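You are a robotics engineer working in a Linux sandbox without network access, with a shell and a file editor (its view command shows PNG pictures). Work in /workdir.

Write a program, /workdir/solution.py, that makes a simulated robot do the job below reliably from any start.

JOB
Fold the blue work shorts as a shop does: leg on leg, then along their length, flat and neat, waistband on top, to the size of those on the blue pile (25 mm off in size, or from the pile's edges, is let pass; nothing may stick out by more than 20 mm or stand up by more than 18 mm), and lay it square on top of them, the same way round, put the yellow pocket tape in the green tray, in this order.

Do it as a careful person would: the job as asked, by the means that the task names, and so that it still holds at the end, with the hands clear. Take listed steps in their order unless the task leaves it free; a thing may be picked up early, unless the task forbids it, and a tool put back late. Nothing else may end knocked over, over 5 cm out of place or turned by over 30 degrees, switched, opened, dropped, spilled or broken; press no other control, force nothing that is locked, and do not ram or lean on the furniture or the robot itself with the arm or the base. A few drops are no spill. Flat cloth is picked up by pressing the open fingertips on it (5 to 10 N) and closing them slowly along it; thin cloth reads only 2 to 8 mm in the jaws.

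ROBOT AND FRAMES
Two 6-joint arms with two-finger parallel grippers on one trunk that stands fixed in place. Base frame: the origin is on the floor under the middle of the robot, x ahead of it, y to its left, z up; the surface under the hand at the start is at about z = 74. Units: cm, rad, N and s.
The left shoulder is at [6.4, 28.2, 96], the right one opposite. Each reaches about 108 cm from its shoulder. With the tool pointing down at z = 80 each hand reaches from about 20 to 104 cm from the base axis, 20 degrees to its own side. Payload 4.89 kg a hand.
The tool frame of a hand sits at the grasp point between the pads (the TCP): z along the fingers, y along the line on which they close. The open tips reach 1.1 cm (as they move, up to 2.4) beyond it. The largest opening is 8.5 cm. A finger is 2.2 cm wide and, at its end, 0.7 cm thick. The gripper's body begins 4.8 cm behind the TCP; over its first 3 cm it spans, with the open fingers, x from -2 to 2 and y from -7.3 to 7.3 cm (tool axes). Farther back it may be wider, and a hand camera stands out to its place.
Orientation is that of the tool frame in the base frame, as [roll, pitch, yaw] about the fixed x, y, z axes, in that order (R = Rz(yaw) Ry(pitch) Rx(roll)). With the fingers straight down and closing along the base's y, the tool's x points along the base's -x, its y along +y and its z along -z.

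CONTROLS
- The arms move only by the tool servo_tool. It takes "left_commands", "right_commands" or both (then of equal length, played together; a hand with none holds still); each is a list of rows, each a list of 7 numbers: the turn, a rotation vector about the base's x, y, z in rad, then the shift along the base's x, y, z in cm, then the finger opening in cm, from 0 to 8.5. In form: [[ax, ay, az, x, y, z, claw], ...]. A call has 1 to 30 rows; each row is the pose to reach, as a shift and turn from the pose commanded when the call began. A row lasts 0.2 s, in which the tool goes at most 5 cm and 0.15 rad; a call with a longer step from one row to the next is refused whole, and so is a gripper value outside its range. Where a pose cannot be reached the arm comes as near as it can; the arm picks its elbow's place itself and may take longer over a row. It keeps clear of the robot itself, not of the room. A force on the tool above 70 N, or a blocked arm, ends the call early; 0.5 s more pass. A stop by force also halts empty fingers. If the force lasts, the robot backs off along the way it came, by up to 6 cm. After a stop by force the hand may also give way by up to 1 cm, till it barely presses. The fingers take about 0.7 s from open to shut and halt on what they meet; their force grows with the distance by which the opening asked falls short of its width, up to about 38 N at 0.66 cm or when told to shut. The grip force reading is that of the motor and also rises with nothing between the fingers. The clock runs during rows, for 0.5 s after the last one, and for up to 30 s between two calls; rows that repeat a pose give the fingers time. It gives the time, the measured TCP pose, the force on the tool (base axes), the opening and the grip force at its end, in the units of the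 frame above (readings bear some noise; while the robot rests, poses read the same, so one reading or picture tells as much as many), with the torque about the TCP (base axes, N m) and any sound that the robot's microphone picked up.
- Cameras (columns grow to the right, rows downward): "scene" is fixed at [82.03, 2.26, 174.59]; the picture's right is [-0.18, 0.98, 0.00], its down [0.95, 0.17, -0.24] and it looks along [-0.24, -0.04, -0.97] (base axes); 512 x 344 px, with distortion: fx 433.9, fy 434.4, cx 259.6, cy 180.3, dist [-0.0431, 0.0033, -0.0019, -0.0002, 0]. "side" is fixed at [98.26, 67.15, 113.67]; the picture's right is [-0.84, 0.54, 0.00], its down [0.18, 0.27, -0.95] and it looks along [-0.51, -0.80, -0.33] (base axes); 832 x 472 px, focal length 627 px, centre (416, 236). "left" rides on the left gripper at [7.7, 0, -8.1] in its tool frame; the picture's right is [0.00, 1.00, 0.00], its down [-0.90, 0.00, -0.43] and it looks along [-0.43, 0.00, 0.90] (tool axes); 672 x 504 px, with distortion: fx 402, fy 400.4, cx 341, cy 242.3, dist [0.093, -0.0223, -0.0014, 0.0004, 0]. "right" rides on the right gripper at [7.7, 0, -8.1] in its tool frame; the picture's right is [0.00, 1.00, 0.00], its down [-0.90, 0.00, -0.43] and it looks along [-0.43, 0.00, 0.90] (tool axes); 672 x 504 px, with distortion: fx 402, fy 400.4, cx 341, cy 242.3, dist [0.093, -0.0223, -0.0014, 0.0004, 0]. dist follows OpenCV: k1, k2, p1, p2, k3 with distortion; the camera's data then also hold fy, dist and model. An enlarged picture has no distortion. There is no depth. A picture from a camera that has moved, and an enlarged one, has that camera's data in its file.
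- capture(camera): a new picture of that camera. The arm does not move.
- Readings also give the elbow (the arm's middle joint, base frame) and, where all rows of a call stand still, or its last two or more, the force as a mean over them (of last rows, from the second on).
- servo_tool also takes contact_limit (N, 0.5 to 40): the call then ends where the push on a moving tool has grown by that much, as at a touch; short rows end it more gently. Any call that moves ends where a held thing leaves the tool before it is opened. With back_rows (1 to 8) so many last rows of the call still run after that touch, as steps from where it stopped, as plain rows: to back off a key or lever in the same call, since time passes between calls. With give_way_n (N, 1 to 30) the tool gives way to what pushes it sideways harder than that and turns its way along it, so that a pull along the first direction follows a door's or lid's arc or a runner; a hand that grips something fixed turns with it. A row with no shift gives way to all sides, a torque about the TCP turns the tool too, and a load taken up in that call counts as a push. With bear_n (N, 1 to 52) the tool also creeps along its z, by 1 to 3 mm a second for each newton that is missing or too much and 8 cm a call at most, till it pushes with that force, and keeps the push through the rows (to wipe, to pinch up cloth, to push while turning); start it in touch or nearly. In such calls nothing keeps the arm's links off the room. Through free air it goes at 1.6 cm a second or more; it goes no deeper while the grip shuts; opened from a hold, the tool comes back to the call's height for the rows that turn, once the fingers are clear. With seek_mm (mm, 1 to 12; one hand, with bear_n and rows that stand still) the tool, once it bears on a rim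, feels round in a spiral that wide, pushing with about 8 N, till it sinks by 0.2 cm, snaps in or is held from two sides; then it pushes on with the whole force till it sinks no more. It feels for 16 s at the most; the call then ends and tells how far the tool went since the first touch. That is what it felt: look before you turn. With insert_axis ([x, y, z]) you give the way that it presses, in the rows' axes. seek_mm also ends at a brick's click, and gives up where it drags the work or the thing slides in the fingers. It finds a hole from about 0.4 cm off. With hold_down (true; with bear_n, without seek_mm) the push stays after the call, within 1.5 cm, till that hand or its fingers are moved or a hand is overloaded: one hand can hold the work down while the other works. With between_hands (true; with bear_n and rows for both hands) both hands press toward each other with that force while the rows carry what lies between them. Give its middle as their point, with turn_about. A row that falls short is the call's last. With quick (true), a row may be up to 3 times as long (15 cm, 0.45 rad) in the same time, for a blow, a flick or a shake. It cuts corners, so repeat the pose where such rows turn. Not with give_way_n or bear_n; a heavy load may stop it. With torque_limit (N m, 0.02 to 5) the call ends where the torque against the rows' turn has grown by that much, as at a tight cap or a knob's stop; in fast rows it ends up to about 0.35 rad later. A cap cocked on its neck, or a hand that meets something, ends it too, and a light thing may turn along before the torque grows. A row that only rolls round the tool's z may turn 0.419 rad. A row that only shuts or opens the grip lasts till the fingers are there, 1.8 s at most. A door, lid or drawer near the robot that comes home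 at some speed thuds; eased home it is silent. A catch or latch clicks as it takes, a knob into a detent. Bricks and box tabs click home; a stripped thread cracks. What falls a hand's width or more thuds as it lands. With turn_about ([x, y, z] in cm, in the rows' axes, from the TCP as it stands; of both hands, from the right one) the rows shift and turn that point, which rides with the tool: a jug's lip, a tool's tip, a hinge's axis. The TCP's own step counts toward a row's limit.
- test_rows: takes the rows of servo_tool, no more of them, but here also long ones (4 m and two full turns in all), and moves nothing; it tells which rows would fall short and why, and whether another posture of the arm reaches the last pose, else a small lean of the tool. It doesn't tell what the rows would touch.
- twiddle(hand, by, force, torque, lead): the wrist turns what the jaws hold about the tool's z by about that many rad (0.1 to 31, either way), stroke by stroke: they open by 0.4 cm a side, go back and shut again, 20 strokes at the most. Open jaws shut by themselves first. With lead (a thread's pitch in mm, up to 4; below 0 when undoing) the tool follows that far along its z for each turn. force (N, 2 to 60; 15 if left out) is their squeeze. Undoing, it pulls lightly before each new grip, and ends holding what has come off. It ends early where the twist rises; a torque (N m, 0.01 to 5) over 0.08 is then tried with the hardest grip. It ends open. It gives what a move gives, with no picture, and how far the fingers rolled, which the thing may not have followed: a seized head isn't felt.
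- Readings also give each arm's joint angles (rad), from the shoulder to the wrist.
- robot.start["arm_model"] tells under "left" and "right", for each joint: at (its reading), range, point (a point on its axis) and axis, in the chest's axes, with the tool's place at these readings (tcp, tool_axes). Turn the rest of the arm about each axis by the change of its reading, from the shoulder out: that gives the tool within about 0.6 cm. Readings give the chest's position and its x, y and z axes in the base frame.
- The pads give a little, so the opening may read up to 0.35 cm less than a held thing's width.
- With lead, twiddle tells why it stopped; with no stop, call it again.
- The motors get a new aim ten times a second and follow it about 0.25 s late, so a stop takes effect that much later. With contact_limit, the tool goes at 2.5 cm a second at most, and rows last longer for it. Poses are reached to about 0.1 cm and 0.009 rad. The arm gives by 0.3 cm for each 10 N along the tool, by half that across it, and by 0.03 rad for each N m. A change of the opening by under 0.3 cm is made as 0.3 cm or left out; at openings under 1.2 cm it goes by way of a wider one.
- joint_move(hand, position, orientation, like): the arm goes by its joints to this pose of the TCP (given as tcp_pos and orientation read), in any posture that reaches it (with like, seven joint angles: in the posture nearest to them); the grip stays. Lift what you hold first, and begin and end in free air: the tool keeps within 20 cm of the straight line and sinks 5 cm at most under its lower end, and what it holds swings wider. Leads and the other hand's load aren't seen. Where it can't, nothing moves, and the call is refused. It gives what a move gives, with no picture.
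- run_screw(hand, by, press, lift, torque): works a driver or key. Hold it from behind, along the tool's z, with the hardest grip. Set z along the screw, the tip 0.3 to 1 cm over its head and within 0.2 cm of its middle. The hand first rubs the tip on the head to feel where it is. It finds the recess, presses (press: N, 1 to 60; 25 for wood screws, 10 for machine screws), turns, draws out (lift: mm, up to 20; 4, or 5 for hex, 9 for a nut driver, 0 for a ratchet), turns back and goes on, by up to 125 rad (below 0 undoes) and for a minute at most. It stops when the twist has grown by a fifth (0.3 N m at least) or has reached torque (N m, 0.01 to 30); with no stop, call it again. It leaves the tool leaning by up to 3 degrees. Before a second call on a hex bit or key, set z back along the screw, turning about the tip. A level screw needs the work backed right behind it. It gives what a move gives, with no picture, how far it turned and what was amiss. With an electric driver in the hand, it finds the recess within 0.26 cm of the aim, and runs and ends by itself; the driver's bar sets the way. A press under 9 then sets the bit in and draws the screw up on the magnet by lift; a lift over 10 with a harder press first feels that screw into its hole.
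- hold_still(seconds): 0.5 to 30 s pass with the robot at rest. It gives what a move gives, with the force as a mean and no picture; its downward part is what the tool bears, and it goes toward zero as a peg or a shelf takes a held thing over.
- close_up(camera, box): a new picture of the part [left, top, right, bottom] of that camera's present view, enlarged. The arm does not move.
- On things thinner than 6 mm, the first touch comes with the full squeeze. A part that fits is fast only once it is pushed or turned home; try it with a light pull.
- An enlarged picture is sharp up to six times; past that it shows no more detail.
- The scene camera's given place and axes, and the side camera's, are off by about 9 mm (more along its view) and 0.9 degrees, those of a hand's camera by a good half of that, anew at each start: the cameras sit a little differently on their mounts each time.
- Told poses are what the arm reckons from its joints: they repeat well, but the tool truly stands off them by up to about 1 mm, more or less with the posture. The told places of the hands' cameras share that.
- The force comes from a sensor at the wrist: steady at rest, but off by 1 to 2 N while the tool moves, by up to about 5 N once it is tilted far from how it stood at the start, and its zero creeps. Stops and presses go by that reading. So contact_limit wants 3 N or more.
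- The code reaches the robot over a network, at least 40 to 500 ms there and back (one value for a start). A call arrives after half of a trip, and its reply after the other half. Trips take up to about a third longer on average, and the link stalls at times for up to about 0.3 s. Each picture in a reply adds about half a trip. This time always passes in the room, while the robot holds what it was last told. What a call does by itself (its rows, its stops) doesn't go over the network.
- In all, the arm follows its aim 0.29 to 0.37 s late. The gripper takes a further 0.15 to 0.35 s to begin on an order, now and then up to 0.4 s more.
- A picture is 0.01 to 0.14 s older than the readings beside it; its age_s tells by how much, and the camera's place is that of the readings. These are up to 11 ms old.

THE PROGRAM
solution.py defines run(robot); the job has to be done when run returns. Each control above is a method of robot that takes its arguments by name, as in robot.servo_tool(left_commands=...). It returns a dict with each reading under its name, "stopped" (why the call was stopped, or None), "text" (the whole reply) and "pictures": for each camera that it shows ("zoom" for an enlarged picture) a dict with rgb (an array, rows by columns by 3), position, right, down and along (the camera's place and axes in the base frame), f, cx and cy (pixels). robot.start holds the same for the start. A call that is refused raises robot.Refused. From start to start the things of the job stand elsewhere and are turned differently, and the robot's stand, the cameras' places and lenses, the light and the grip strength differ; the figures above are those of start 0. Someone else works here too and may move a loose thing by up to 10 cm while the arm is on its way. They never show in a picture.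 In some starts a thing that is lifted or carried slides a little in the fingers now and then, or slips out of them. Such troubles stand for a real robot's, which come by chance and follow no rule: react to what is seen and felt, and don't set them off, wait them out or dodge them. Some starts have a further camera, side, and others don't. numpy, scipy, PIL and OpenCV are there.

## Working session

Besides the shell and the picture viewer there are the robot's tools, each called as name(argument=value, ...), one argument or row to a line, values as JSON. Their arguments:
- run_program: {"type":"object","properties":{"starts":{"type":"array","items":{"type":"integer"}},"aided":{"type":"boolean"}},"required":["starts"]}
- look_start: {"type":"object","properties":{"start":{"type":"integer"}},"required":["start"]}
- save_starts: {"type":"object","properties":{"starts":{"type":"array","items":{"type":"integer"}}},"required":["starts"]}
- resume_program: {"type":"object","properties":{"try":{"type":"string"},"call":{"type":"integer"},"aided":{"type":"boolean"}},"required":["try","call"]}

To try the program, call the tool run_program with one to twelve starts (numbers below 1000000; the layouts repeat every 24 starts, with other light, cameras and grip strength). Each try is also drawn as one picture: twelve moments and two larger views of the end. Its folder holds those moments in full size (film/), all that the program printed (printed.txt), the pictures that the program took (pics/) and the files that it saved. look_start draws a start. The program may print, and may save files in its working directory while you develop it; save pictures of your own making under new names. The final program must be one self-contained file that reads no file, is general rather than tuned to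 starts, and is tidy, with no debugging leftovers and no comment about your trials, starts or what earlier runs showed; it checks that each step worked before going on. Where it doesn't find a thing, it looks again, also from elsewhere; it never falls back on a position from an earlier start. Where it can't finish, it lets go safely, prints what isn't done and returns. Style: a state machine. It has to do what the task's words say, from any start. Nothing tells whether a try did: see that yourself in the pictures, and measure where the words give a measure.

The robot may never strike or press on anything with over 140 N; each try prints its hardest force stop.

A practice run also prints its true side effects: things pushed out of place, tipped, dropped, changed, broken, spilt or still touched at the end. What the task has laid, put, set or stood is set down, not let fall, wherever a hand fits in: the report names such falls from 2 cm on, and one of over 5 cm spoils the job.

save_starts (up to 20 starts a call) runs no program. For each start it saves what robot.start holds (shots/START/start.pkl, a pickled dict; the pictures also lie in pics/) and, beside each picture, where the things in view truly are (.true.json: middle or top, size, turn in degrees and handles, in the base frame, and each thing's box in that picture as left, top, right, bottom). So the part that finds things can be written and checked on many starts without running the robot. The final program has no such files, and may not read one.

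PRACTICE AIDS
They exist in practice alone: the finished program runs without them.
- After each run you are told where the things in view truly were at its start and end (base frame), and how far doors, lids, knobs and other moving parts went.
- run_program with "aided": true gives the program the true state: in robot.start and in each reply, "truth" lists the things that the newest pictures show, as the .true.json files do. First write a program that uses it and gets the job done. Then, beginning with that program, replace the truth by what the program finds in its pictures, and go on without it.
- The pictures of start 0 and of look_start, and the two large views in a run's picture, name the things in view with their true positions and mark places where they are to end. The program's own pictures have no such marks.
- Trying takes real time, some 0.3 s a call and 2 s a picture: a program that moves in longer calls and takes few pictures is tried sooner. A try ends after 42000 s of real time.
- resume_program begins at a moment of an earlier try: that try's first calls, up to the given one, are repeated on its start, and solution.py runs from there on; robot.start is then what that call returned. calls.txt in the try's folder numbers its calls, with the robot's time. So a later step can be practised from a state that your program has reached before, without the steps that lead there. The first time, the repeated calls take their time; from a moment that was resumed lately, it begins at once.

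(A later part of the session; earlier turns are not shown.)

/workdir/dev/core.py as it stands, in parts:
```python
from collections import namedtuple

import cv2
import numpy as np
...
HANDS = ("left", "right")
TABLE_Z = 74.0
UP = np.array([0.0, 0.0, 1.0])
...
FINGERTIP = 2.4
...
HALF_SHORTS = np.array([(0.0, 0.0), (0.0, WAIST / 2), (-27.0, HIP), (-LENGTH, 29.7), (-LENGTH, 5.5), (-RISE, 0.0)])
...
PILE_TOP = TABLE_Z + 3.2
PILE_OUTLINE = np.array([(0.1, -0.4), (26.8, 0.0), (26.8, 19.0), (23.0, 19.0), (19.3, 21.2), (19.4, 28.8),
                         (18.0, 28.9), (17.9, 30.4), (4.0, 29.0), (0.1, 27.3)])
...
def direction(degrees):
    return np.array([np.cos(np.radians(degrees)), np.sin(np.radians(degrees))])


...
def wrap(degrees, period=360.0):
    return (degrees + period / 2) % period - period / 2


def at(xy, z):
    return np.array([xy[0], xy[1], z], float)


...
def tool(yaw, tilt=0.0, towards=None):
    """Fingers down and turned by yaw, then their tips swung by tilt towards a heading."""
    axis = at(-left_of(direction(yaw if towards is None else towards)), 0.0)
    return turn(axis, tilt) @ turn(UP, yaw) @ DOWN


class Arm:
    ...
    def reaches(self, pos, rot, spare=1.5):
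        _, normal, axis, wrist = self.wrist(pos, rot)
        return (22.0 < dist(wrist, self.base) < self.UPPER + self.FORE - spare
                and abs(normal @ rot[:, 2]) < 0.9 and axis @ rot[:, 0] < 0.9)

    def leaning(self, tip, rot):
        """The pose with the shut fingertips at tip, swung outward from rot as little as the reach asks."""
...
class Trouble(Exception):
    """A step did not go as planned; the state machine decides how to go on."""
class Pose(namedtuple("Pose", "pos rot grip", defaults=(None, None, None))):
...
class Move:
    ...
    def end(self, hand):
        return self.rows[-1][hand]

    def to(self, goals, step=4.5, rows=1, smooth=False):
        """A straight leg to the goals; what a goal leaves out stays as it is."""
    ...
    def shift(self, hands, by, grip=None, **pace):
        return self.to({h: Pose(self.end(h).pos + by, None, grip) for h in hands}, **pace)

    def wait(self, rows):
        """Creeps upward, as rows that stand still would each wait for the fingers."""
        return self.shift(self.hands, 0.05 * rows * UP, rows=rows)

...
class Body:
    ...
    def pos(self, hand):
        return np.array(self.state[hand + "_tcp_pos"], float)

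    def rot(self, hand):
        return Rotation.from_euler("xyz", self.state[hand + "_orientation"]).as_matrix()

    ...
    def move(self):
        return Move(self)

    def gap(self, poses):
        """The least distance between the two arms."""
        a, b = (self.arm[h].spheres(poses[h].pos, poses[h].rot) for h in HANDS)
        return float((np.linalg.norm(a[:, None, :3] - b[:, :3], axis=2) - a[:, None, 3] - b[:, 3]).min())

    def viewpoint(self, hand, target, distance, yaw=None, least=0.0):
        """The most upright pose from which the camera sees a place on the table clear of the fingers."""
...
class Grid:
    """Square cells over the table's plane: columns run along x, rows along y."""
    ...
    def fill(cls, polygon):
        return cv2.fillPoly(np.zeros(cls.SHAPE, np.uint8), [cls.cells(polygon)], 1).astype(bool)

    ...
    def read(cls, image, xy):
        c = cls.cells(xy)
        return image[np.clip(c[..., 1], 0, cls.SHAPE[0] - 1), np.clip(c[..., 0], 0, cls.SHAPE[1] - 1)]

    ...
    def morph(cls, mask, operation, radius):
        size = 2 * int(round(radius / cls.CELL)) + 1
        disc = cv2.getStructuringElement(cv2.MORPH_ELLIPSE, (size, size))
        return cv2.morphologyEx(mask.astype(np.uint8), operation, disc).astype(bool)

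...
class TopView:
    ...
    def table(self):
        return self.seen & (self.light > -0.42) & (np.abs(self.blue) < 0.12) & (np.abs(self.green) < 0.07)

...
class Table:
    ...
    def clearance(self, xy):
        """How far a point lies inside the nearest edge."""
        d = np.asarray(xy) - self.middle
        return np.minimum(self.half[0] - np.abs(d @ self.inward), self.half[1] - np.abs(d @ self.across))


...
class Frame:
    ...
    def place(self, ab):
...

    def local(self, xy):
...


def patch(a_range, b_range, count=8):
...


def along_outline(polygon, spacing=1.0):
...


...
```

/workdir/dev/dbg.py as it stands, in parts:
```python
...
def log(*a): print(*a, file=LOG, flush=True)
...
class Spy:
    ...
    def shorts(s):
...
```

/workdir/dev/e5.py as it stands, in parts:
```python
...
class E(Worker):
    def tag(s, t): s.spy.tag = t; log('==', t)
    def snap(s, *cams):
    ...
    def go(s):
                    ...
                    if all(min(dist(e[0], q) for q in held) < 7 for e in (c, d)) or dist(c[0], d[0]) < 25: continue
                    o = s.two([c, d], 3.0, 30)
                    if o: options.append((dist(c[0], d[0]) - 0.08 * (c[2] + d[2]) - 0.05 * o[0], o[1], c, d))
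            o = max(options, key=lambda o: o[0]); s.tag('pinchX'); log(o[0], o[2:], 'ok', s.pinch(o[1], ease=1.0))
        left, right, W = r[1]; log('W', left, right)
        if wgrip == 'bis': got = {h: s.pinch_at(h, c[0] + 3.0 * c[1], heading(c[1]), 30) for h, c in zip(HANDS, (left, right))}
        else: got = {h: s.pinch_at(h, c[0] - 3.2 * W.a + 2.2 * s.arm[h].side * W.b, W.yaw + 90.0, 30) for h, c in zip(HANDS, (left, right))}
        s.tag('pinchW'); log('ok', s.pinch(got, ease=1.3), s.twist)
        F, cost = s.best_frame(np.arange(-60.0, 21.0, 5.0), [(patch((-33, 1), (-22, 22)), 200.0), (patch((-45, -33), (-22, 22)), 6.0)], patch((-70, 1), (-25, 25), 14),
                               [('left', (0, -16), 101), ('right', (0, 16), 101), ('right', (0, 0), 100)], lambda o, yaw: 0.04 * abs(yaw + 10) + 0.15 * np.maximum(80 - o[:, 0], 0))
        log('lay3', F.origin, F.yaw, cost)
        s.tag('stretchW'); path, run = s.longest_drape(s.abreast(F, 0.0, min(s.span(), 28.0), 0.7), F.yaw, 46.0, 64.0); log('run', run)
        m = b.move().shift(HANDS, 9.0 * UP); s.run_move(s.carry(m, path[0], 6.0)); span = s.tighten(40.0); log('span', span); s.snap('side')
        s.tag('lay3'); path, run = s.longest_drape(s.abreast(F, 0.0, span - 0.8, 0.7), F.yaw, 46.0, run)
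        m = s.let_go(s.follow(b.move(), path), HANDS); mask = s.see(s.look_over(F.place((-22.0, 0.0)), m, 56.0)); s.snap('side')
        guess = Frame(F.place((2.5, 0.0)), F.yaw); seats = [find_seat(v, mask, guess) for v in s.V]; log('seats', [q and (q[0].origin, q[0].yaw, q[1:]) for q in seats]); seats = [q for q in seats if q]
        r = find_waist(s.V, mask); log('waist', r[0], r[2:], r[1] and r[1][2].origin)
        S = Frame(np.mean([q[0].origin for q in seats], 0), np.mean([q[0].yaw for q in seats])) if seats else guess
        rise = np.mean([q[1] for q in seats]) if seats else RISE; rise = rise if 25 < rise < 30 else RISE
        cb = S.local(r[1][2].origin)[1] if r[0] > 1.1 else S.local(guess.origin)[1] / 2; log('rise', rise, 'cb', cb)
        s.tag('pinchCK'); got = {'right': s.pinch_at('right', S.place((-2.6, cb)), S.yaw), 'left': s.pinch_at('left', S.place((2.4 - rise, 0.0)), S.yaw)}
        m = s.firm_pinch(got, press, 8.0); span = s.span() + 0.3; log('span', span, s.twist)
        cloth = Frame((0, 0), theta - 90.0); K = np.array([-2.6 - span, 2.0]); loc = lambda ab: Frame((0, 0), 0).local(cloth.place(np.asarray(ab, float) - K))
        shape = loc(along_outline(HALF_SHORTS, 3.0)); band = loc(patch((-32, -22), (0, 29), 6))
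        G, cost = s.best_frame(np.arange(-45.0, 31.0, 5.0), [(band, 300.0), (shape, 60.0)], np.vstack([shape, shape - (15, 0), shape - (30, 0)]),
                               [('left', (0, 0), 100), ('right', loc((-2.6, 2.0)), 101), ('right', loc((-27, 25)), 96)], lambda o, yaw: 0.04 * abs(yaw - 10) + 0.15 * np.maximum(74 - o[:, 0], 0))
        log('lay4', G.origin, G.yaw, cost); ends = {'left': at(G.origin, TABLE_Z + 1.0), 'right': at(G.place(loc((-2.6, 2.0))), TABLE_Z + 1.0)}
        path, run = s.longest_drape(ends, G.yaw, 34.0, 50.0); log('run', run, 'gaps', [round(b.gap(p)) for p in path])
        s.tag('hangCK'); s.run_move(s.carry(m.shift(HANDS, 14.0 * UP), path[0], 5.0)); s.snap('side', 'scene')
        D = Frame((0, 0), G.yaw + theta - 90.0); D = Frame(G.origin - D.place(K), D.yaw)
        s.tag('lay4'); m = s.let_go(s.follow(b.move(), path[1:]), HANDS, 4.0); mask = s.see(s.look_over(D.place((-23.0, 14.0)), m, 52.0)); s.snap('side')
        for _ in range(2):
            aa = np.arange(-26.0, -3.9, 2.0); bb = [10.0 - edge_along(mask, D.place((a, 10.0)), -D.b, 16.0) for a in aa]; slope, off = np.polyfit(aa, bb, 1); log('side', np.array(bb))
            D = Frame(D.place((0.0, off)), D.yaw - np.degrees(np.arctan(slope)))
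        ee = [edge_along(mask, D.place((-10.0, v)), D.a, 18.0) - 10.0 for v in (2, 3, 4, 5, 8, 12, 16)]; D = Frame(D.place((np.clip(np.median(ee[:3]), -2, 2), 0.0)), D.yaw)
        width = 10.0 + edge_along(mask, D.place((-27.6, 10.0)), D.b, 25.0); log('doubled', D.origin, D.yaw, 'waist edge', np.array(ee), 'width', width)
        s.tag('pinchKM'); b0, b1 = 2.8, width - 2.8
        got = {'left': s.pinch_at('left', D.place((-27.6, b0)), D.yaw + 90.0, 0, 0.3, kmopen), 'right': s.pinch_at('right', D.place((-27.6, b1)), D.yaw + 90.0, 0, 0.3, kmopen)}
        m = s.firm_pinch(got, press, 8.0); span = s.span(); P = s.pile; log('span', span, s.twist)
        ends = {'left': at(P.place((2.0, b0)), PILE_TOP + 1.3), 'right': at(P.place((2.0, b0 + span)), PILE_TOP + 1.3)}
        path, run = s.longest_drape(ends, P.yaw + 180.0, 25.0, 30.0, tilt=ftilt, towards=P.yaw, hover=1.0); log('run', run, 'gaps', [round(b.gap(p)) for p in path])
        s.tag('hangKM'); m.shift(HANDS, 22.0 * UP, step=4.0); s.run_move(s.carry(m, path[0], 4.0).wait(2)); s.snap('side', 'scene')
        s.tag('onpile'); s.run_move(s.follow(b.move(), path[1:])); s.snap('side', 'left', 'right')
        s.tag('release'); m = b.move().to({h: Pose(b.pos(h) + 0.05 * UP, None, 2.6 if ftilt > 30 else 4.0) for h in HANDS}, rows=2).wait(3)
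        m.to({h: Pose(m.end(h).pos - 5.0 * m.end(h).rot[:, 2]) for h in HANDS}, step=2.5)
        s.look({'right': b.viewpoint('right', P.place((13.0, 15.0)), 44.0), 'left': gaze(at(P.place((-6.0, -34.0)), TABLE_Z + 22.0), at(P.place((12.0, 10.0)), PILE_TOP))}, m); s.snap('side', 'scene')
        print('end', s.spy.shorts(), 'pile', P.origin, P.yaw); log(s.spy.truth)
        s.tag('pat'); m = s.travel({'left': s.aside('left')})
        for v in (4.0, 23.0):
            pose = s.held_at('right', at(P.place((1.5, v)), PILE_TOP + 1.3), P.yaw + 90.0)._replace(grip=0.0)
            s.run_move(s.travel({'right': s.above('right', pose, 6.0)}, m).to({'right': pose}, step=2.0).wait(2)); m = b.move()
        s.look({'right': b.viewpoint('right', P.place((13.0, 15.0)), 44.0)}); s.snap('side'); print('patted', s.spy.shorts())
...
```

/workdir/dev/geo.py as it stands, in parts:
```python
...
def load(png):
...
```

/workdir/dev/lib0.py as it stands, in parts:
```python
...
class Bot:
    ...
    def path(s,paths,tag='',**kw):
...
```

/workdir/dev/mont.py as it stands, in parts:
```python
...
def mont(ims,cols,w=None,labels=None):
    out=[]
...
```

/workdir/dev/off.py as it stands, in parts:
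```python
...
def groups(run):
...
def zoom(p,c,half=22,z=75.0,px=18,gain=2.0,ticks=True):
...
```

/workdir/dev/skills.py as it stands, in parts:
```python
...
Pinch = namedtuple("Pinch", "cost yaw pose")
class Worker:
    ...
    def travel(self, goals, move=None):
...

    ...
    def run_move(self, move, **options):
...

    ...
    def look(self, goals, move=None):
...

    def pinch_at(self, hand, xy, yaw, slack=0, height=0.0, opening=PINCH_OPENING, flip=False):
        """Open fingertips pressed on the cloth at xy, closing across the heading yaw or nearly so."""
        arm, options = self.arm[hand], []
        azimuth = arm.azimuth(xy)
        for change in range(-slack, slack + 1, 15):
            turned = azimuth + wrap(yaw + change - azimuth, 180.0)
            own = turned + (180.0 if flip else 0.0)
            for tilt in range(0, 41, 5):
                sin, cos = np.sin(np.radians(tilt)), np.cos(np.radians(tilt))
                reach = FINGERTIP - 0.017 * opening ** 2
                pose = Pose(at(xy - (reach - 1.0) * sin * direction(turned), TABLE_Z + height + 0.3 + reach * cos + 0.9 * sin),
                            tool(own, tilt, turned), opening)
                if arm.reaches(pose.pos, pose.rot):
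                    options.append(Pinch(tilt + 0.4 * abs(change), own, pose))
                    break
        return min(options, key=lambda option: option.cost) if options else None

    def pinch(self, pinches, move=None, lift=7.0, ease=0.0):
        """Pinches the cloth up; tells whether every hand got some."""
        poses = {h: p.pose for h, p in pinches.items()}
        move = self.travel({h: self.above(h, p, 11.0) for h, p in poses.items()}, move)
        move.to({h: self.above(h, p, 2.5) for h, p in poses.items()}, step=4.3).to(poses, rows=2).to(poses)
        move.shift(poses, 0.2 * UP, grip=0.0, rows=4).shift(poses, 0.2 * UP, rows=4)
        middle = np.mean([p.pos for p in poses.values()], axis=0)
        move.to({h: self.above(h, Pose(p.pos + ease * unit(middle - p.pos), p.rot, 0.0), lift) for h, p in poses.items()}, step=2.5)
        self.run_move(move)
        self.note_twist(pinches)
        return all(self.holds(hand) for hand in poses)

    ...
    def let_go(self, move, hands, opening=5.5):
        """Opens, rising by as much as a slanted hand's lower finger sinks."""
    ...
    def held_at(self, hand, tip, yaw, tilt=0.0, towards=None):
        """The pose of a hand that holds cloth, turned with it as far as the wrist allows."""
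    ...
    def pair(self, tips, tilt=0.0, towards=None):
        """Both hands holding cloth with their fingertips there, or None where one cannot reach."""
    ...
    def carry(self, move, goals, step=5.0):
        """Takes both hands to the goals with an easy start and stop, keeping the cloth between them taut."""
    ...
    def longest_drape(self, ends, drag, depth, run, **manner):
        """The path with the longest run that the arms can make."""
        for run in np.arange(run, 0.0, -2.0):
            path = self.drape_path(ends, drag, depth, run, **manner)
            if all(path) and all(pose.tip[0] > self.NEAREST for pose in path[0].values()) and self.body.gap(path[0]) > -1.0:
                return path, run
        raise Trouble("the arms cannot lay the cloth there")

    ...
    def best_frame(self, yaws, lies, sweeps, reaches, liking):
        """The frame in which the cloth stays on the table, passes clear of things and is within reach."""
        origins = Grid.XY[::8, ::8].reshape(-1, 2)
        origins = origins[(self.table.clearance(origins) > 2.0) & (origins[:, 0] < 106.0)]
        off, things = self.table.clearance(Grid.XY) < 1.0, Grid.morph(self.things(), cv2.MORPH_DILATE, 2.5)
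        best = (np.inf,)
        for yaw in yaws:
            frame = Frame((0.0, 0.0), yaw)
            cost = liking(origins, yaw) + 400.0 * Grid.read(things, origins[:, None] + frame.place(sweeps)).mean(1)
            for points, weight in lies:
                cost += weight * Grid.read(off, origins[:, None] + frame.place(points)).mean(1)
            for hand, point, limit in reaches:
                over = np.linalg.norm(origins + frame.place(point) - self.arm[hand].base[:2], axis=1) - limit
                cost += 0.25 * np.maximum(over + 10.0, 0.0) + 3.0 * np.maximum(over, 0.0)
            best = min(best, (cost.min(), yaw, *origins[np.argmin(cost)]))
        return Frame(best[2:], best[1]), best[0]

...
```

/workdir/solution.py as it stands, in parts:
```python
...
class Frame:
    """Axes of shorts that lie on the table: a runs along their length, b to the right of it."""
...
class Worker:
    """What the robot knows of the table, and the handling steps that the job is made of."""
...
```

View /workdir/runs/007_start3/film.png

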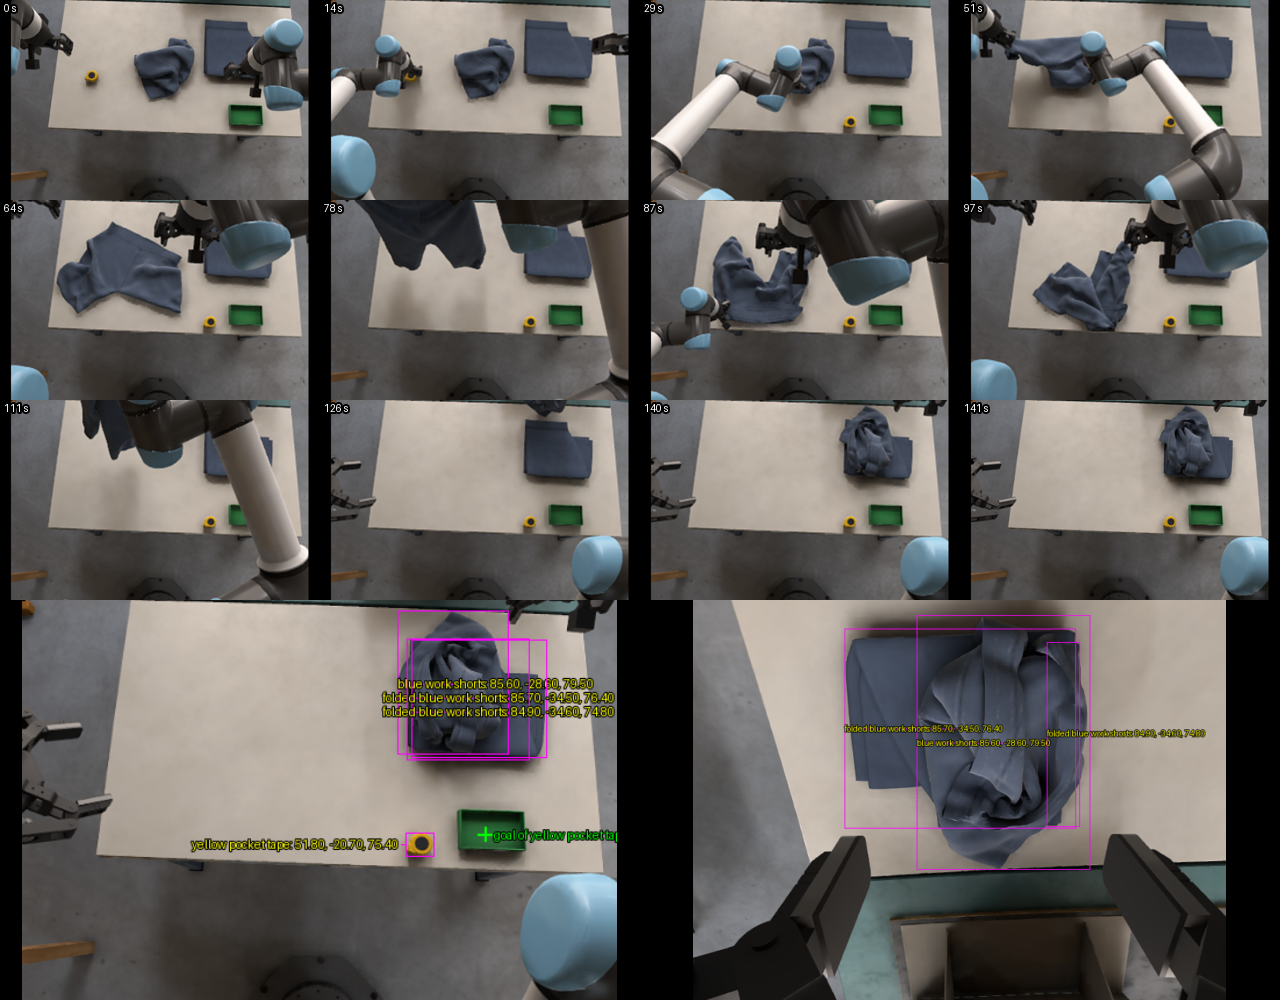

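```bash
cd /workdir/dev; python3 - <<'EOF'
s=open('skills.py').read()
a=s.index('    def pinch_at('); b=s.index('    def pinch(self')
s=s[:a]+'''    def pinch_options(self, hand, xy, yaw, slack=0, height=0.0, opening=PINCH_OPENING, flips=(0.0,), spread=(0,)):
        """Open fingertips pressed on the cloth at xy, closing across the heading yaw or nearly so."""
        arm, options = self.arm[hand], []
        azimuth, reach = arm.azimuth(xy), FINGERTIP - 0.017 * opening ** 2
        for change, flip, first in product(range(-slack, slack + 1, 15), flips, spread):
            turned = azimuth + wrap(yaw + change - azimuth, 180.0)
            for tilt in range(first, 51, 5):
                sin, cos = np.sin(np.radians(tilt)), np.cos(np.radians(tilt))
                pose = Pose(at(xy - (reach - 1.0) * sin * direction(turned), TABLE_Z + height + 0.3 + reach * cos + 0.9 * abs(sin)),
                            tool(turned + flip, tilt, turned), opening)
                if arm.reaches(pose.pos, pose.rot):
                    options.append(Pinch(abs(tilt) + 0.4 * abs(change) + 0.02 * flip, turned + flip, pose))
                    break
        return sorted(options, key=lambda option: option.cost)

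    def pinch_at(self, *where, **manner):
        return next(iter(self.pinch_options(*where, **manner)), None)

    def pinch_pair(self, places, yaw, flips, **manner):
        """The most upright pinches at two places that leave room between the arms."""
        options = [self.pinch_options(h, places[h], yaw, flips=flips[h], spread=(-20, -10, 0, 10, 20), **manner) for h in HANDS]
        rated = [(left.cost + right.cost + 8.0 * max(3.0 - self.body.gap({"left": left.pose, "right": right.pose}), 0.0),
                  {"left": left, "right": right}) for left, right in product(*options)]
        if not rated:
            raise Trouble("the cloth is out of reach")
        return min(rated, key=lambda r: r[0])[1]

'''+s[b:]
open('skills.py','w').write(s)
s=open('core.py').read()
s=s.replace("from collections import namedtuple\n","from collections import namedtuple\nfrom itertools import product\n")
open('core.py','w').write(s)
s=open('e5.py').read()
s=s.replace("0.04 * abs(yaw + 10) + 0.15","0.1 * abs(yaw + 30) + 0.15")
s=s.replace("""got = {'right': s.pinch_at('right', S.place((-2.6, cb)), S.yaw), 'left': s.pinch_at('left', S.place((2.4 - rise, 0.0)), S.yaw)}""",
 """got = s.pinch_pair({'right': S.place((-2.6, cb)), 'left': S.place((2.4 - rise, 0.0))}, S.yaw, {'left': (0.0,), 'right': (0.0, 180.0)})""")
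s=s.replace("""got = {'left': s.pinch_at('left', D.place((-27.6, b0)), D.yaw + 90.0, 0, 0.3, kmopen), 'right': s.pinch_at('right', D.place((-27.6, b1)), D.yaw + 90.0, 0, 0.3, kmopen)}""",
 """got = s.pinch_pair({'left': D.place((-27.6, b0)), 'right': D.place((-27.6, b1))}, D.yaw + 90.0, {'left': (0.0, 180.0), 'right': (0.0, 180.0)}, height=0.3, opening=kmopen)""")
a=s.index("        path, run = s.longest_drape(ends, P.yaw + 180.0"); b=s.index("        s.tag('hangKM')")
s=s[:a]+'''        path = []; way = at(P.a, 0.0); most = {h: next(r for r in np.arange(29.0, 0.0, -1.0) if s.held_at(h, ends[h] + r * way + 26.0 * UP, P.yaw + 90.0 + s.twist[h])) for h in HANDS}
        for u in np.linspace(1.0, 0.0, 11):
            tips = {h: ends[h] + min(29.0 * u, most[h] - 4.0 * (1.0 - u)) * way + (25.5 * u + 1.0) * UP for h in HANDS}
            line = tips['left'] - tips['right']; tips['right'] = tips['right'] - P.b @ line[:2] * 0 - at(P.b, 0.0) * (span - np.sqrt(max(span ** 2 - (line @ way) ** 2, 1.0)))
            path.append(s.pair(tips, ftilt * (1.0 - u), P.yaw))
        path.append(s.pair(ends, ftilt, P.yaw)); log('most', most, 'gaps', [round(b.gap(p)) for p in path])
'''+s[b:]
a=s.index("        s.tag('release')"); b=s.index("        s.look({'right': b.viewpoint('right', P.place((13.0, 15.0)), 44.0), 'left'")
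s=s[:a]+'''        def release(hands):
            m = b.move().to({h: Pose(b.pos(h) + 0.05 * UP, None, 2.6 if ftilt > 30 else 4.0) for h in hands}, rows=2).wait(3)
            return m.to({h: Pose(m.end(h).pos - 5.0 * m.end(h).rot[:, 2]) for h in hands}, step=2.5)
        s.tag('release'); hands = HANDS
        if most['left'] < 24:
            s.look({'right': b.viewpoint('right', P.place((15.0, 15.0)), 40.0)}, release(['right'])); s.snap('side'); hands = ['left']
            C = P.local(s.spy.shorts()['neck'][:2]); log('C', C)
            p = s.pinch_at('right', P.place(C + (-2.6, 4.0)), P.yaw, 15, height=3.4)
            if p and C[0] < 25.5:
                s.tag('pull'); log('gap', b.gap({'left': b.aim['left'], 'right': p.pose}), 'ok', s.pinch({'right': p}, lift=1.5))
                goal = s.arm['right'].leaning(at(P.place((24.6, 4.0)), PILE_TOP + 1.3), b.rot('right'))
                m = b.move().to({'right': goal._replace(pos=goal.pos + 1.5 * UP)}, step=2.0).to({'right': goal}); s.let_go(m, ['right'], 4.0)
                s.run_move(s.travel({'right': b.viewpoint('right', P.place((15.0, 15.0)), 40.0)}, m))
        m = release(hands)
'''+s[b:]
s=s.replace("tips['right'] - P.b @ line[:2] * 0 - at","tips['right'] - at")
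open('e5.py','w').write(s)
EOF
cat core.py skills.py dbg.py e5.py > ../solution.py
for a in "3 bis,32,pos,45,4.5" "15 cross,32,bear,0,4.5" "13 bis,42,bear,45,4.5" "12 cross,20,pos,25,3.5" "17 bis,32,bear,55,6" "21 cross,42,pos,45,4.5"; do python3 mock.py $a 2>&1 | grep -v "^end\|^patted" | cut -c1-400; grep "^gap\|^lay\|^run\|^most\|^C \|^span" /tmp/mock/${a%% *}/log.txt | sed 's/np.float64//g' | cut -c1-170; done
```

```text
bis 32.0 pos 45.0 4.5
start 3 t 163 warnings 6 ['call 33 row 14 overstretch 2.7', 'call 33 row 15 overstretch 2.7', 'call 33 row 16 overstretch 2.7', 'call 33 row 17 overstretch 2.7', 'call 33 row 18 overstretch 2.7', 'call 46 row 7 right unreachable [88.  8. 99.]']
lay2 [57. 14.] 0.0
span 56.09162709555524
span 59.499939862135925
lay3 [89.  8.] -30.0 3.4929168634079026
run 56.0
span 25.01827663968565
gap 0.6721511055161535 {'left': (20.0, -33), 'right': (35.0, -33)}
span 24.339694289911257 {'left': (-182.72597686182172), 'right': (-182.72597686182172)}
lay4 [81. 16.] -10.0 0.8679870904596634
run 44.0 gaps [2, 2, 2, 2, 2, 2, 2, 2, 2, 2, 2, 2, 2, 3, 3, 4, 5, 7, 7]
gap 3.1302386595091143 {'left': (0.0, 21), 'right': (10.0, 21)}
span 21.267046774543235 {'left': (-0.0005578535614034763), 'right': (-0.0005578535614105817)}
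most {'left': (20.0), 'right': (29.0)} gaps [8, 9, 11, 10, 8, 6, 4, 4, 4, 4, 4, 4]
C [26.7 11.2]
cross 32.0 bear 0.0 4.5
cent call last):
  File "/workdir/solution.py", line 1045, in run
    try: e.go()
         ~~~~^^
  File "/workdir/solution.py", line 991, in go
    s.tag('pinchCK'); got = s.pinch_pair({'right': S.place((-2.6, cb)), 'left': S.place((2.4 - rise, 0.0))}, S.yaw, {'left': (0.0,), 'right': (0.0, 180.0)})
                            ~~~~~~~~~~~~^^^^^^^^^^^^^^^^^^^^^^^^^^^^^^^^^^^^^^^^^^^^^^^^^^^^^^^^^^^^^^^^^^^^^^^^^^^^^^^^^^^^^^^^^^^^^^^^^^^^^^^^^^^^^^^^^^^^
  File "/workdir/solution.py", line 721, in pinch_pair
    raise Trouble("the cloth is out of reach")
sol.Trouble: the cloth is out of reach

start 15 t 76 warnings 3 ['call 26 row 19 gap -0.3', 'call 27 row 0 gap -1.1', 'call 29 row 0 gap -0.8']
lay2 [57. 18.] 0.0
span 54.35005532048524
lay3 [91.  6.] -50.0 7.897047724936762
run 64.0
span 22.051255964027927
bis 42.0 bear 45.0 4.5
start 13 t 148 warnings 31 ['call 25 row 13 overstretch 3.4', 'call 38 row 7 right unreachable [87.  7. 99.]', 'call 41 row 2 gap -1.0', 'call 41 row 8 gap -0.7', 'call 53 row 11 gap -0.2', 'call 57 row 4 gap -0.1']
lay2 [57. 14.] 0.0
span 52.63827301080749
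lay3 [89.  8.] -30.0 3.479169959098453
run 54.0
span 29.99998212222853
gap 3.4480969970370907 {'left': (10.0, -30), 'right': (25.0, -30)}
span 24.54250673320262 {'left': (-172.51145404253384), 'right': (-172.51145404253387)}
lay4 [81. 16.] -25.0 1.4000000000000001
run 24.0 gaps [-1, -1, -1, -1, -1, -1, -1, -1, -1, -1, -1, 0, 1, 3, 5, 7, 7]
gap 2.7959717520054834 {'left': (20.0, 14), 'right': (0.0, 14)}
span 17.34319494936204 {'left': (-0.0003623679340734043), 'right': (-0.00036236793406629886)}
most {'left': (18.0), 'right': (29.0)} gaps [5, 7, 8, 6, 4, 2, 1, 0, 0, 0, 0, 0]
C [18.9 -5.8]
gap 2.0268161768964337 ok True
cross 20.0 pos 25.0 3.5
start 12 t 166 warnings 43 ['call 32 row 14 overstretch 4.3', 'call 33 row 0 overstretch 2.8', 'call 41 row 6 gap -1.1', 'call 42 row 6 gap -1.1', 'call 45 row 5 gap -1.1', 'call 68 row 3 overstretch 6.2']
lay2 [57. 14.] 0.0
span 55.17428533143472
span 54.26882833181641
lay3 [89.  8.] -30.0 3.4898340264925025
run 54.0
span 30.000076404179893
gap -1.1312533167909748 {'left': (20.0, -30), 'right': (40.0, -30)}
span 24.406528347392847 {'left': (-180.14872530790942), 'right': (-180.14872530790942)}
lay4 [81. 16.] 0.0 0.4
run 46.0 gaps [5, 5, 5, 5, 5, 5, 5, 5, 5, 5, 5, 5, 5, 5, 6, 7, 7]
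gap 2.723424890653158 {'left': (0.0, 19), 'right': (10.0, 19)}
span 21.19079957888169 {'left': (0.0004687295110805678), 'right': (0.0004687295110805678)}
most {'left': (16.0), 'right': (29.0)} gaps [9, 10, 11, 9, 8, 7, 5, 4, 4, 4, 4, 4]
C [19.6  4.3]
gap 0.5136251221451573 ok True
bis 32.0 bear 55.0 6.0
cent call last):
  File "/workdir/solution.py", line 1045, in run
    try: e.go()
         ~~~~^^
  File "/workdir/solution.py", line 991, in go
    s.tag('pinchCK'); got = s.pinch_pair({'right': S.place((-2.6, cb)), 'left': S.place((2.4 - rise, 0.0))}, S.yaw, {'left': (0.0,), 'right': (0.0, 180.0)})
                            ~~~~~~~~~~~~^^^^^^^^^^^^^^^^^^^^^^^^^^^^^^^^^^^^^^^^^^^^^^^^^^^^^^^^^^^^^^^^^^^^^^^^^^^^^^^^^^^^^^^^^^^^^^^^^^^^^^^^^^^^^^^^^^^^
  File "/workdir/solution.py", line 721, in pinch_pair
    raise Trouble("the cloth is out of reach")
sol.Trouble: the cloth is out of reach

start 17 t 76 warnings 8 ['call 25 row 13 overstretch 4.6', 'call 25 row 14 overstretch 4.6', 'call 25 row 15 overstretch 4.6', 'call 25 row 16 overstretch 4.6', 'call 25 row 17 overstretch 4.6', 'call 25 row 18 overstretch 3.8']
lay2 [51. 22.] 0.0
span 54.671156643773045
lay3 [87. 10.] -45.0 5.285271587321507
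run 58.0
span 30.000025941833986
cross 42.0 pos 45.0 4.5
start 21 t 134 warnings 28 ['call 37 row 5 right unreachable [83.  9. 92.]', 'call 37 row 22 gap -0.8', 'call 40 row 1 gap -0.9', 'call 40 row 6 gap -0.9', 'call 40 row 11 gap -0.3', 'call 56 row 9 right unreachable [ 41. -45.  88.]']
lay2 [45. 14.] 0.0
span 56.56034259558389
lay3 [81.  8.] -25.0 1.1895588171710827
run 44.0
span 30.00011893130654
gap 2.869440009822773 {'left': (0.0, -18), 'right': (5.0, -18)}
span 23.543514403274802 {'left': (-175.36291125622216), 'right': (-175.36291125622216)}
lay4 [73. 16.] -5.0 0.75
run 36.0 gaps [-1, -1, -1, -1, -1, -1, -1, -1, -1, -1, -1, -1, 0, 1, 2, 4, 6, 6]
gap 4.533888503581483 {'left': (0.0, 18), 'right': (10.0, 18)}
span 23.66708185629897 {'left': (-0.00015394433673421304), 'right': (-0.00015394433673776575)}
most {'left': (29.0), 'right': (29.0)} gaps [12, 10, 8, 7, 6, 6, 6, 6, 6, 6, 6, 6]
```

```bash
cd /workdir/dev; cat > r2.py <<'EOF'
import sys,pickle,importlib.util,numpy as np
spec=importlib.util.spec_from_file_location('sol','/workdir/solution.py'); sol=importlib.util.module_from_spec(spec); spec.loader.exec_module(sol)
class R: start=pickle.load(open('/workdir/shots/3/start.pkl','rb'))
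w=sol.Worker(R)
for far,near in (('left','right'),('right','left')):
  print('C by',far)
  for yaw in (-45,-30,-15,0,15,30):
    row=[]
    for x in (80,88,96):
      for y in (5,15,25):
        S=sol.Frame((x,y),yaw)
        try:
            g=w.pinch_pair({far:S.place((-2.6,0)),near:S.place((-26.3,0))},yaw,{near:(0.,),far:(0.,180.)})
            row.append('%2d/%2d g%3d'%(g[far].cost,g[near].cost,w.body.gap({h:p.pose for h,p in g.items()})))
        except sol.Trouble: row.append('    -     ')
      row.append('|')
    print('%4d'%yaw,' '.join(row))
EOF
cd /tmp; python3 /workdir/dev/r2.py; cd /workdir/dev; cat > r3.py <<'EOF'
from off import *
ims=[]
for n in (3,15,13,12,16,19):
    for g in groups(f'007_start{n}'):
        if g[0]['tag']=='lay2':
            ims.append(zoom([p for p in g if p['camera'] in HANDS],(72,15),(30,40),px=7)); break
cv2.imwrite('m1.png',mont(ims,3,560))
EOF
python3 r3.py
```

```text
C by left
 -45 10/20 g -2     -          -      |     -          -          -      |     -          -          -      |
 -30  0/20 g -1  0/20 g -1     -      |  0/ 0 g -5  0/20 g -5     -      | 10/ 0 g -5     -          -      |
 -15 10/ 0 g  2  0/20 g  3  0/20 g  1 |  0/10 g  1  0/10 g  0  0/20 g -1 | 10/20 g  0  5/10 g -2     -      |
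   0  0/10 g  3 10/ 0 g  2 10/ 0 g  2 |  0/10 g  3 10/ 0 g  2 10/ 0 g  2 | 10/20 g  2  5/20 g  4  0/10 g  2 |
  15  0/10 g  5  0/10 g  4  0/10 g  3 |  5/ 0 g  3  0/10 g  4  0/10 g  3 | 15/20 g  2  5/10 g  2  0/10 g  3 |
  30  0/ 0 g  4  0/ 0 g  3  0/ 0 g  1 |  0/ 0 g  4  0/ 0 g  3  0/10 g  5 | 20/20 g  4  5/10 g  5  0/10 g  5 |
C by right
 -45  0/ 0 g  5     -          -      |     -          -          -      |     -          -          -      |
 -30  0/ 0 g  5 10/ 0 g  4     -      | 15/10 g  4     -          -      |     -          -          -      |
 -15  0/ 0 g  3  5/ 0 g  2     -      | 10/10 g  3 35/20 g -1     -      | 35/20 g -3     -          -      |
   0 10/ 0 g  4  5/10 g  3 25/20 g  0 |  5/10 g  1 25/20 g -1     -      | 25/20 g -3     -          -      |
  15 10/ 0 g  2  0/10 g  2 20/20 g -1 |  5/20 g  3 20/20 g -2 45/ 0 g-10 | 25/20 g -5 45/10 g -9     -      |
  30  0/ 0 g -2  0/10 g  0 20/20 g -3 |  5/ 0 g -4 15/20 g -1 35/ 0 g-11 | 20/20 g -4 40/ 0 g-11     -      |
```

View /workdir/dev/m1.png

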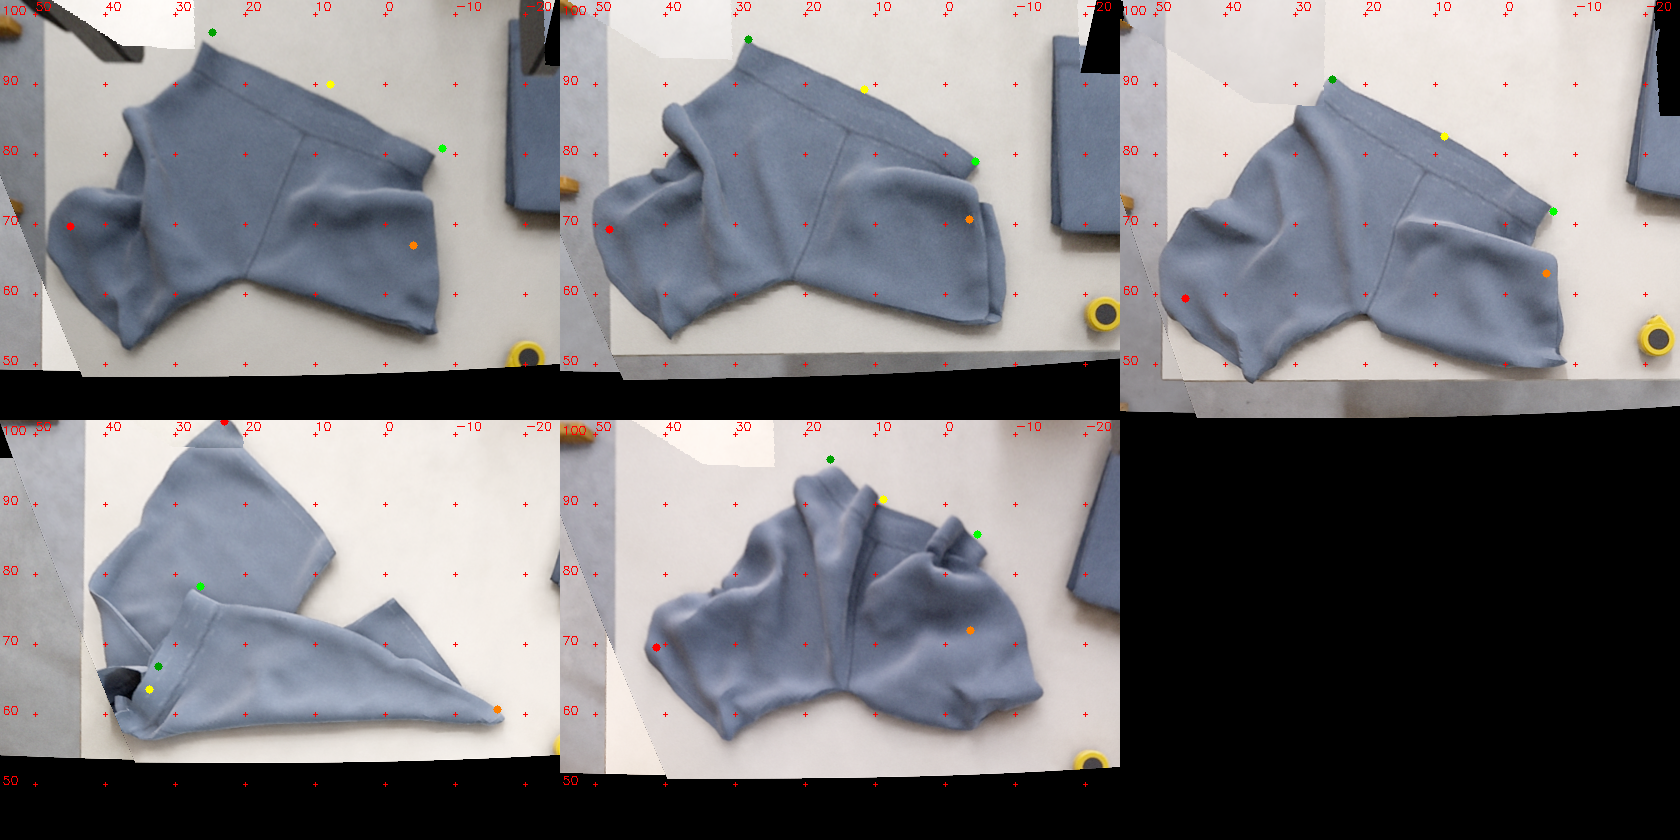

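```bash
cd /workdir/dev; python3 - <<'EOF'
s=open('skills.py').read()
s=s.replace('''        off, things = self.table.clearance(Grid.XY) < 1.0, Grid.morph(self.things(), cv2.MORPH_DILATE, 2.5)
''','''        things, pile = Grid.morph(self.things(), cv2.MORPH_DILATE, 2.5), Grid.fill(self.pile.place(PILE_OUTLINE))
        off = (self.table.clearance(Grid.XY) < 1.0) + 2.0 * things
        things = things * np.where(Grid.morph(pile, cv2.MORPH_DILATE, 2.6), 0.1, 1.0)
''')
s=s.replace("and self.body.gap(path[0]) > -1.0:","and min(map(self.body.gap, path[::3])) > -1.0:")
open('skills.py','w').write(s)
s=open('e5.py').read()
s=s.replace("np.arange(-60.0, 21.0, 5.0), [(patch((-33, 1)","np.arange(-10.0, 31.0, 5.0), [(patch((-33, 1)")
s=s.replace("('right', (0, 16), 101), ('right', (0, 0), 100)], lambda o, yaw: 0.1 * abs(yaw + 30)","('right', (0, 16), 103), ('right', (-26, 0), 92)], lambda o, yaw: 0.1 * abs(yaw - 10)")
s=s.replace("""{'right': S.place((-2.6, cb)), 'left': S.place((2.4 - rise, 0.0))}, S.yaw, {'left': (0.0,), 'right': (0.0, 180.0)})""",
 """{'left': S.place((-2.6, cb)), 'right': S.place((2.4 - rise, 0.0))}, S.yaw, {'right': (0.0,), 'left': (0.0, 180.0)})""")
a=s.index("        cloth = Frame((0, 0), theta - 90.0)"); b=s.index("        s.tag('lay4')")
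s=s[:a]+'''        K = np.array([-2.6 - span, 2.0]); down = direction(90.0 + theta); shape = along_outline(HALF_SHORTS, 3.0)
        D, cost = s.best_frame(np.arange(-5.0, 51.0, 5.0), [(patch((-32, -22), (0, 29), 6), 300.0), (shape, 60.0)], np.vstack([shape + k * down for k in (0, 8, 16)]),
                               [('right', K, 99), ('left', (0, 0), 100), ('right', (-27, 25), 94)], lambda o, yaw: 0.15 * max(theta - 12 - yaw, 0) + 0.02 * abs(yaw))
        log('lay4', D.origin, D.yaw, cost); ends = {'right': at(D.place(K), TABLE_Z + 1.0), 'left': at(D.place((-2.6, 2.0)), TABLE_Z + 1.0)}
        path, run = s.longest_drape(ends, D.yaw + 90.0 - theta, 34.0, 50.0); log('run', run, 'gaps', [round(b.gap(p)) for p in path])
        s.tag('hangCK'); s.run_move(s.carry(m.shift(HANDS, 14.0 * UP), path[0], 5.0).wait(1)); s.snap('side', 'scene')
'''+s[b:]
open('e5.py','w').write(s)
EOF
cat > six.sh <<'EOF'
cd /workdir/dev; cat core.py skills.py dbg.py e5.py > ../solution.py
for a in "3 bis,32,pos,45,4.5" "15 cross,32,bear,0,4.5" "13 bis,42,bear,45,4.5" "12 cross,20,pos,25,3.5" "17 bis,32,bear,55,6" "21 cross,42,pos,45,4.5"; do python3 mock.py $a 2>&1 | grep -v "^end\|^patted" | cut -c1-400; grep "^gap\|^lay\|^run\|^most\|^C \|^doub" /tmp/mock/${a%% *}/log.txt | sed 's/np.float64//g' | cut -c1-170; done
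EOF
bash six.sh
```

```text
bis 32.0 pos 45.0 4.5
Traceback (most recent call last):
  File "/workdir/solution.py", line 1045, in run
    try: e.go()
         ~~~~^^
  File "/workdir/solution.py", line 999, in go
    path, run = s.longest_drape(ends, D.yaw + 90.0 - theta, 34.0, 50.0); log('run', run, 'gaps', [round(b.gap(p)) for p in path])
                ~~~~~~~~~~~~~~~^^^^^^^^^^^^^^^^^^^^^^^^^^^^^^^^^^^^^^^^
  File "/workdir/solution.py", line 805, in longest_drape
    raise Trouble("the arms cannot lay the cloth there")
sol.Trouble: the arms cannot lay the cloth there

start 3 t 104 warnings 5 ['call 33 row 14 overstretch 2.7', 'call 33 row 15 overstretch 2.7', 'call 33 row 16 overstretch 2.7', 'call 33 row 17 overstretch 2.7', 'call 33 row 18 overstretch 2.7']
lay2 [57. 14.] 0.0
lay3 [93. 10.] 0.0 1.2875764735879294
run 58.0
gap 4.256783624720473 {'left': (5.0, -3), 'right': (20.0, -3)}
lay4 [83. 42.] 35.0 1.0292121945010866
cross 32.0 bear 0.0 4.5
Traceback (most recent call last):
  File "/workdir/solution.py", line 1045, in run
    try: e.go()
         ~~~~^^
  File "/workdir/solution.py", line 999, in go
    path, run = s.longest_drape(ends, D.yaw + 90.0 - theta, 34.0, 50.0); log('run', run, 'gaps', [round(b.gap(p)) for p in path])
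                ~~~~~~~~~~~~~~~^^^^^^^^^^^^^^^^^^^^^^^^^^^^^^^^^^^^^^^^
  File "/workdir/solution.py", line 805, in longest_drape
    raise Trouble("the arms cannot lay the cloth there")
sol.Trouble: the arms cannot lay the cloth there

start 15 t 83 warnings 0 []
lay2 [57. 18.] 0.0
lay3 [95. 18.] 10.0 4.092927685232336
run 60.0
gap 4.260757126550491 {'left': (5.0, -1), 'right': (20.0, -1)}
lay4 [97. 40.] 15.0 4.587049129763666
bis 42.0 bear 45.0 4.5
Traceback (most recent call last):
  File "/workdir/solution.py", line 1045, in run
    try: e.go()
         ~~~~^^
  File "/workdir/solution.py", line 999, in go
    path, run = s.longest_drape(ends, D.yaw + 90.0 - theta, 34.0, 50.0); log('run', run, 'gaps', [round(b.gap(p)) for p in path])
                ~~~~~~~~~~~~~~~^^^^^^^^^^^^^^^^^^^^^^^^^^^^^^^^^^^^^^^^
  File "/workdir/solution.py", line 805, in longest_drape
    raise Trouble("the arms cannot lay the cloth there")
sol.Trouble: the arms cannot lay the cloth there

start 13 t 83 warnings 5 ['call 25 row 13 overstretch 3.4', 'call 25 row 14 overstretch 3.4', 'call 25 row 15 overstretch 3.4', 'call 25 row 16 overstretch 3.4', 'call 25 row 17 overstretch 3.4']
lay2 [57. 14.] 0.0
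lay3 [93. 10.] 0.0 1.2806462405944146
run 58.0
gap 4.1470709132893795 {'left': (5.0, 0), 'right': (20.0, 0)}
lay4 [81. 44.] 40.0 1.5705394501487189
cross 20.0 pos 25.0 3.5
start 12 t 153 warnings 68 ['call 32 row 14 overstretch 4.3', 'call 45 row 5 left unreachable [93. 10. 92.]', 'call 53 row 1 gap -0.8', 'call 56 row 5 gap -0.8', 'call 59 row 11 gap -4.6', 'call 63 row 7 gap -8.5']
lay2 [57. 14.] 0.0
lay3 [93. 10.] 0.0 1.287178303696475
run 58.0
gap 4.230564046210368 {'left': (5.0, 0), 'right': (20.0, 0)}
lay4 [89. 40.] 25.0 1.1570522711559406
run 2.0 gaps [0, 1, 2, 3, 4, 4, 4, 3, 3, 1, 0, 0]
doubled [95.4 23. ] 28.750911540426237 waist edge [-10. -10. -10. -10. -10. -10. -10.] width 10.0
gap -0.7867767699680464 {'left': (20.0, -61), 'right': (13.6, 119)}
most {'left': (16.0), 'right': (29.0)} gaps [3, 3, 3, 1, -1, -3, -5, -7, -9, -9, -9, -9]
C [ -4.3 -58.4]
bis 32.0 bear 55.0 6.0
start 17 t 130 warnings 73 ['call 25 row 13 overstretch 4.6', 'call 45 row 8 gap -1.0', 'call 49 row 0 gap -1.0', 'call 49 row 14 gap -1.7', 'call 52 row 3 gap -9.4', 'call 56 row 6 gap -9.4']
lay2 [51. 22.] 0.0
lay3 [93. 16.] 0.0 3.26661813141071
run 58.0
gap 4.546727051977417 {'left': (5.0, 8), 'right': (20.0, 8)}
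lay4 [93. 40.] 10.0 3.7671712000819335
run 2.0 gaps [1, 2, 3, 4, 6, 6, 8, 10, 12, 8, 5, 4, 4]
doubled [95.9 24.3] 21.819479786913714 waist edge [-10. -10. -10. -10. -10. -10. -10.] width 10.0
gap -0.9955701343660177 {'left': (10.0, -68), 'right': (20.0, 112)}
most {'left': (29.0), 'right': (29.0)} gaps [-3, -4, -6, -8, -9, -9, -9, -9, -9, -9, -9, -9]
cross 42.0 pos 45.0 4.5
Traceback (most recent call last):
  File "/workdir/solution.py", line 1045, in run
    try: e.go()
         ~~~~^^
  File "/workdir/solution.py", line 999, in go
    path, run = s.longest_drape(ends, D.yaw + 90.0 - theta, 34.0, 50.0); log('run', run, 'gaps', [round(b.gap(p)) for p in path])
                ~~~~~~~~~~~~~~~^^^^^^^^^^^^^^^^^^^^^^^^^^^^^^^^^^^^^^^^
  File "/workdir/solution.py", line 805, in longest_drape
    raise Trouble("the arms cannot lay the cloth there")
sol.Trouble: the arms cannot lay the cloth there

start 21 t 83 warnings 0 []
lay2 [45. 14.] 0.0
lay3 [83. 16.] 10.0 0.0
run 46.0
gap 3.3421327250443227 {'left': (0.0, 16), 'right': (10.0, 16)}
lay4 [71. 42.] 30.0 0.6
```

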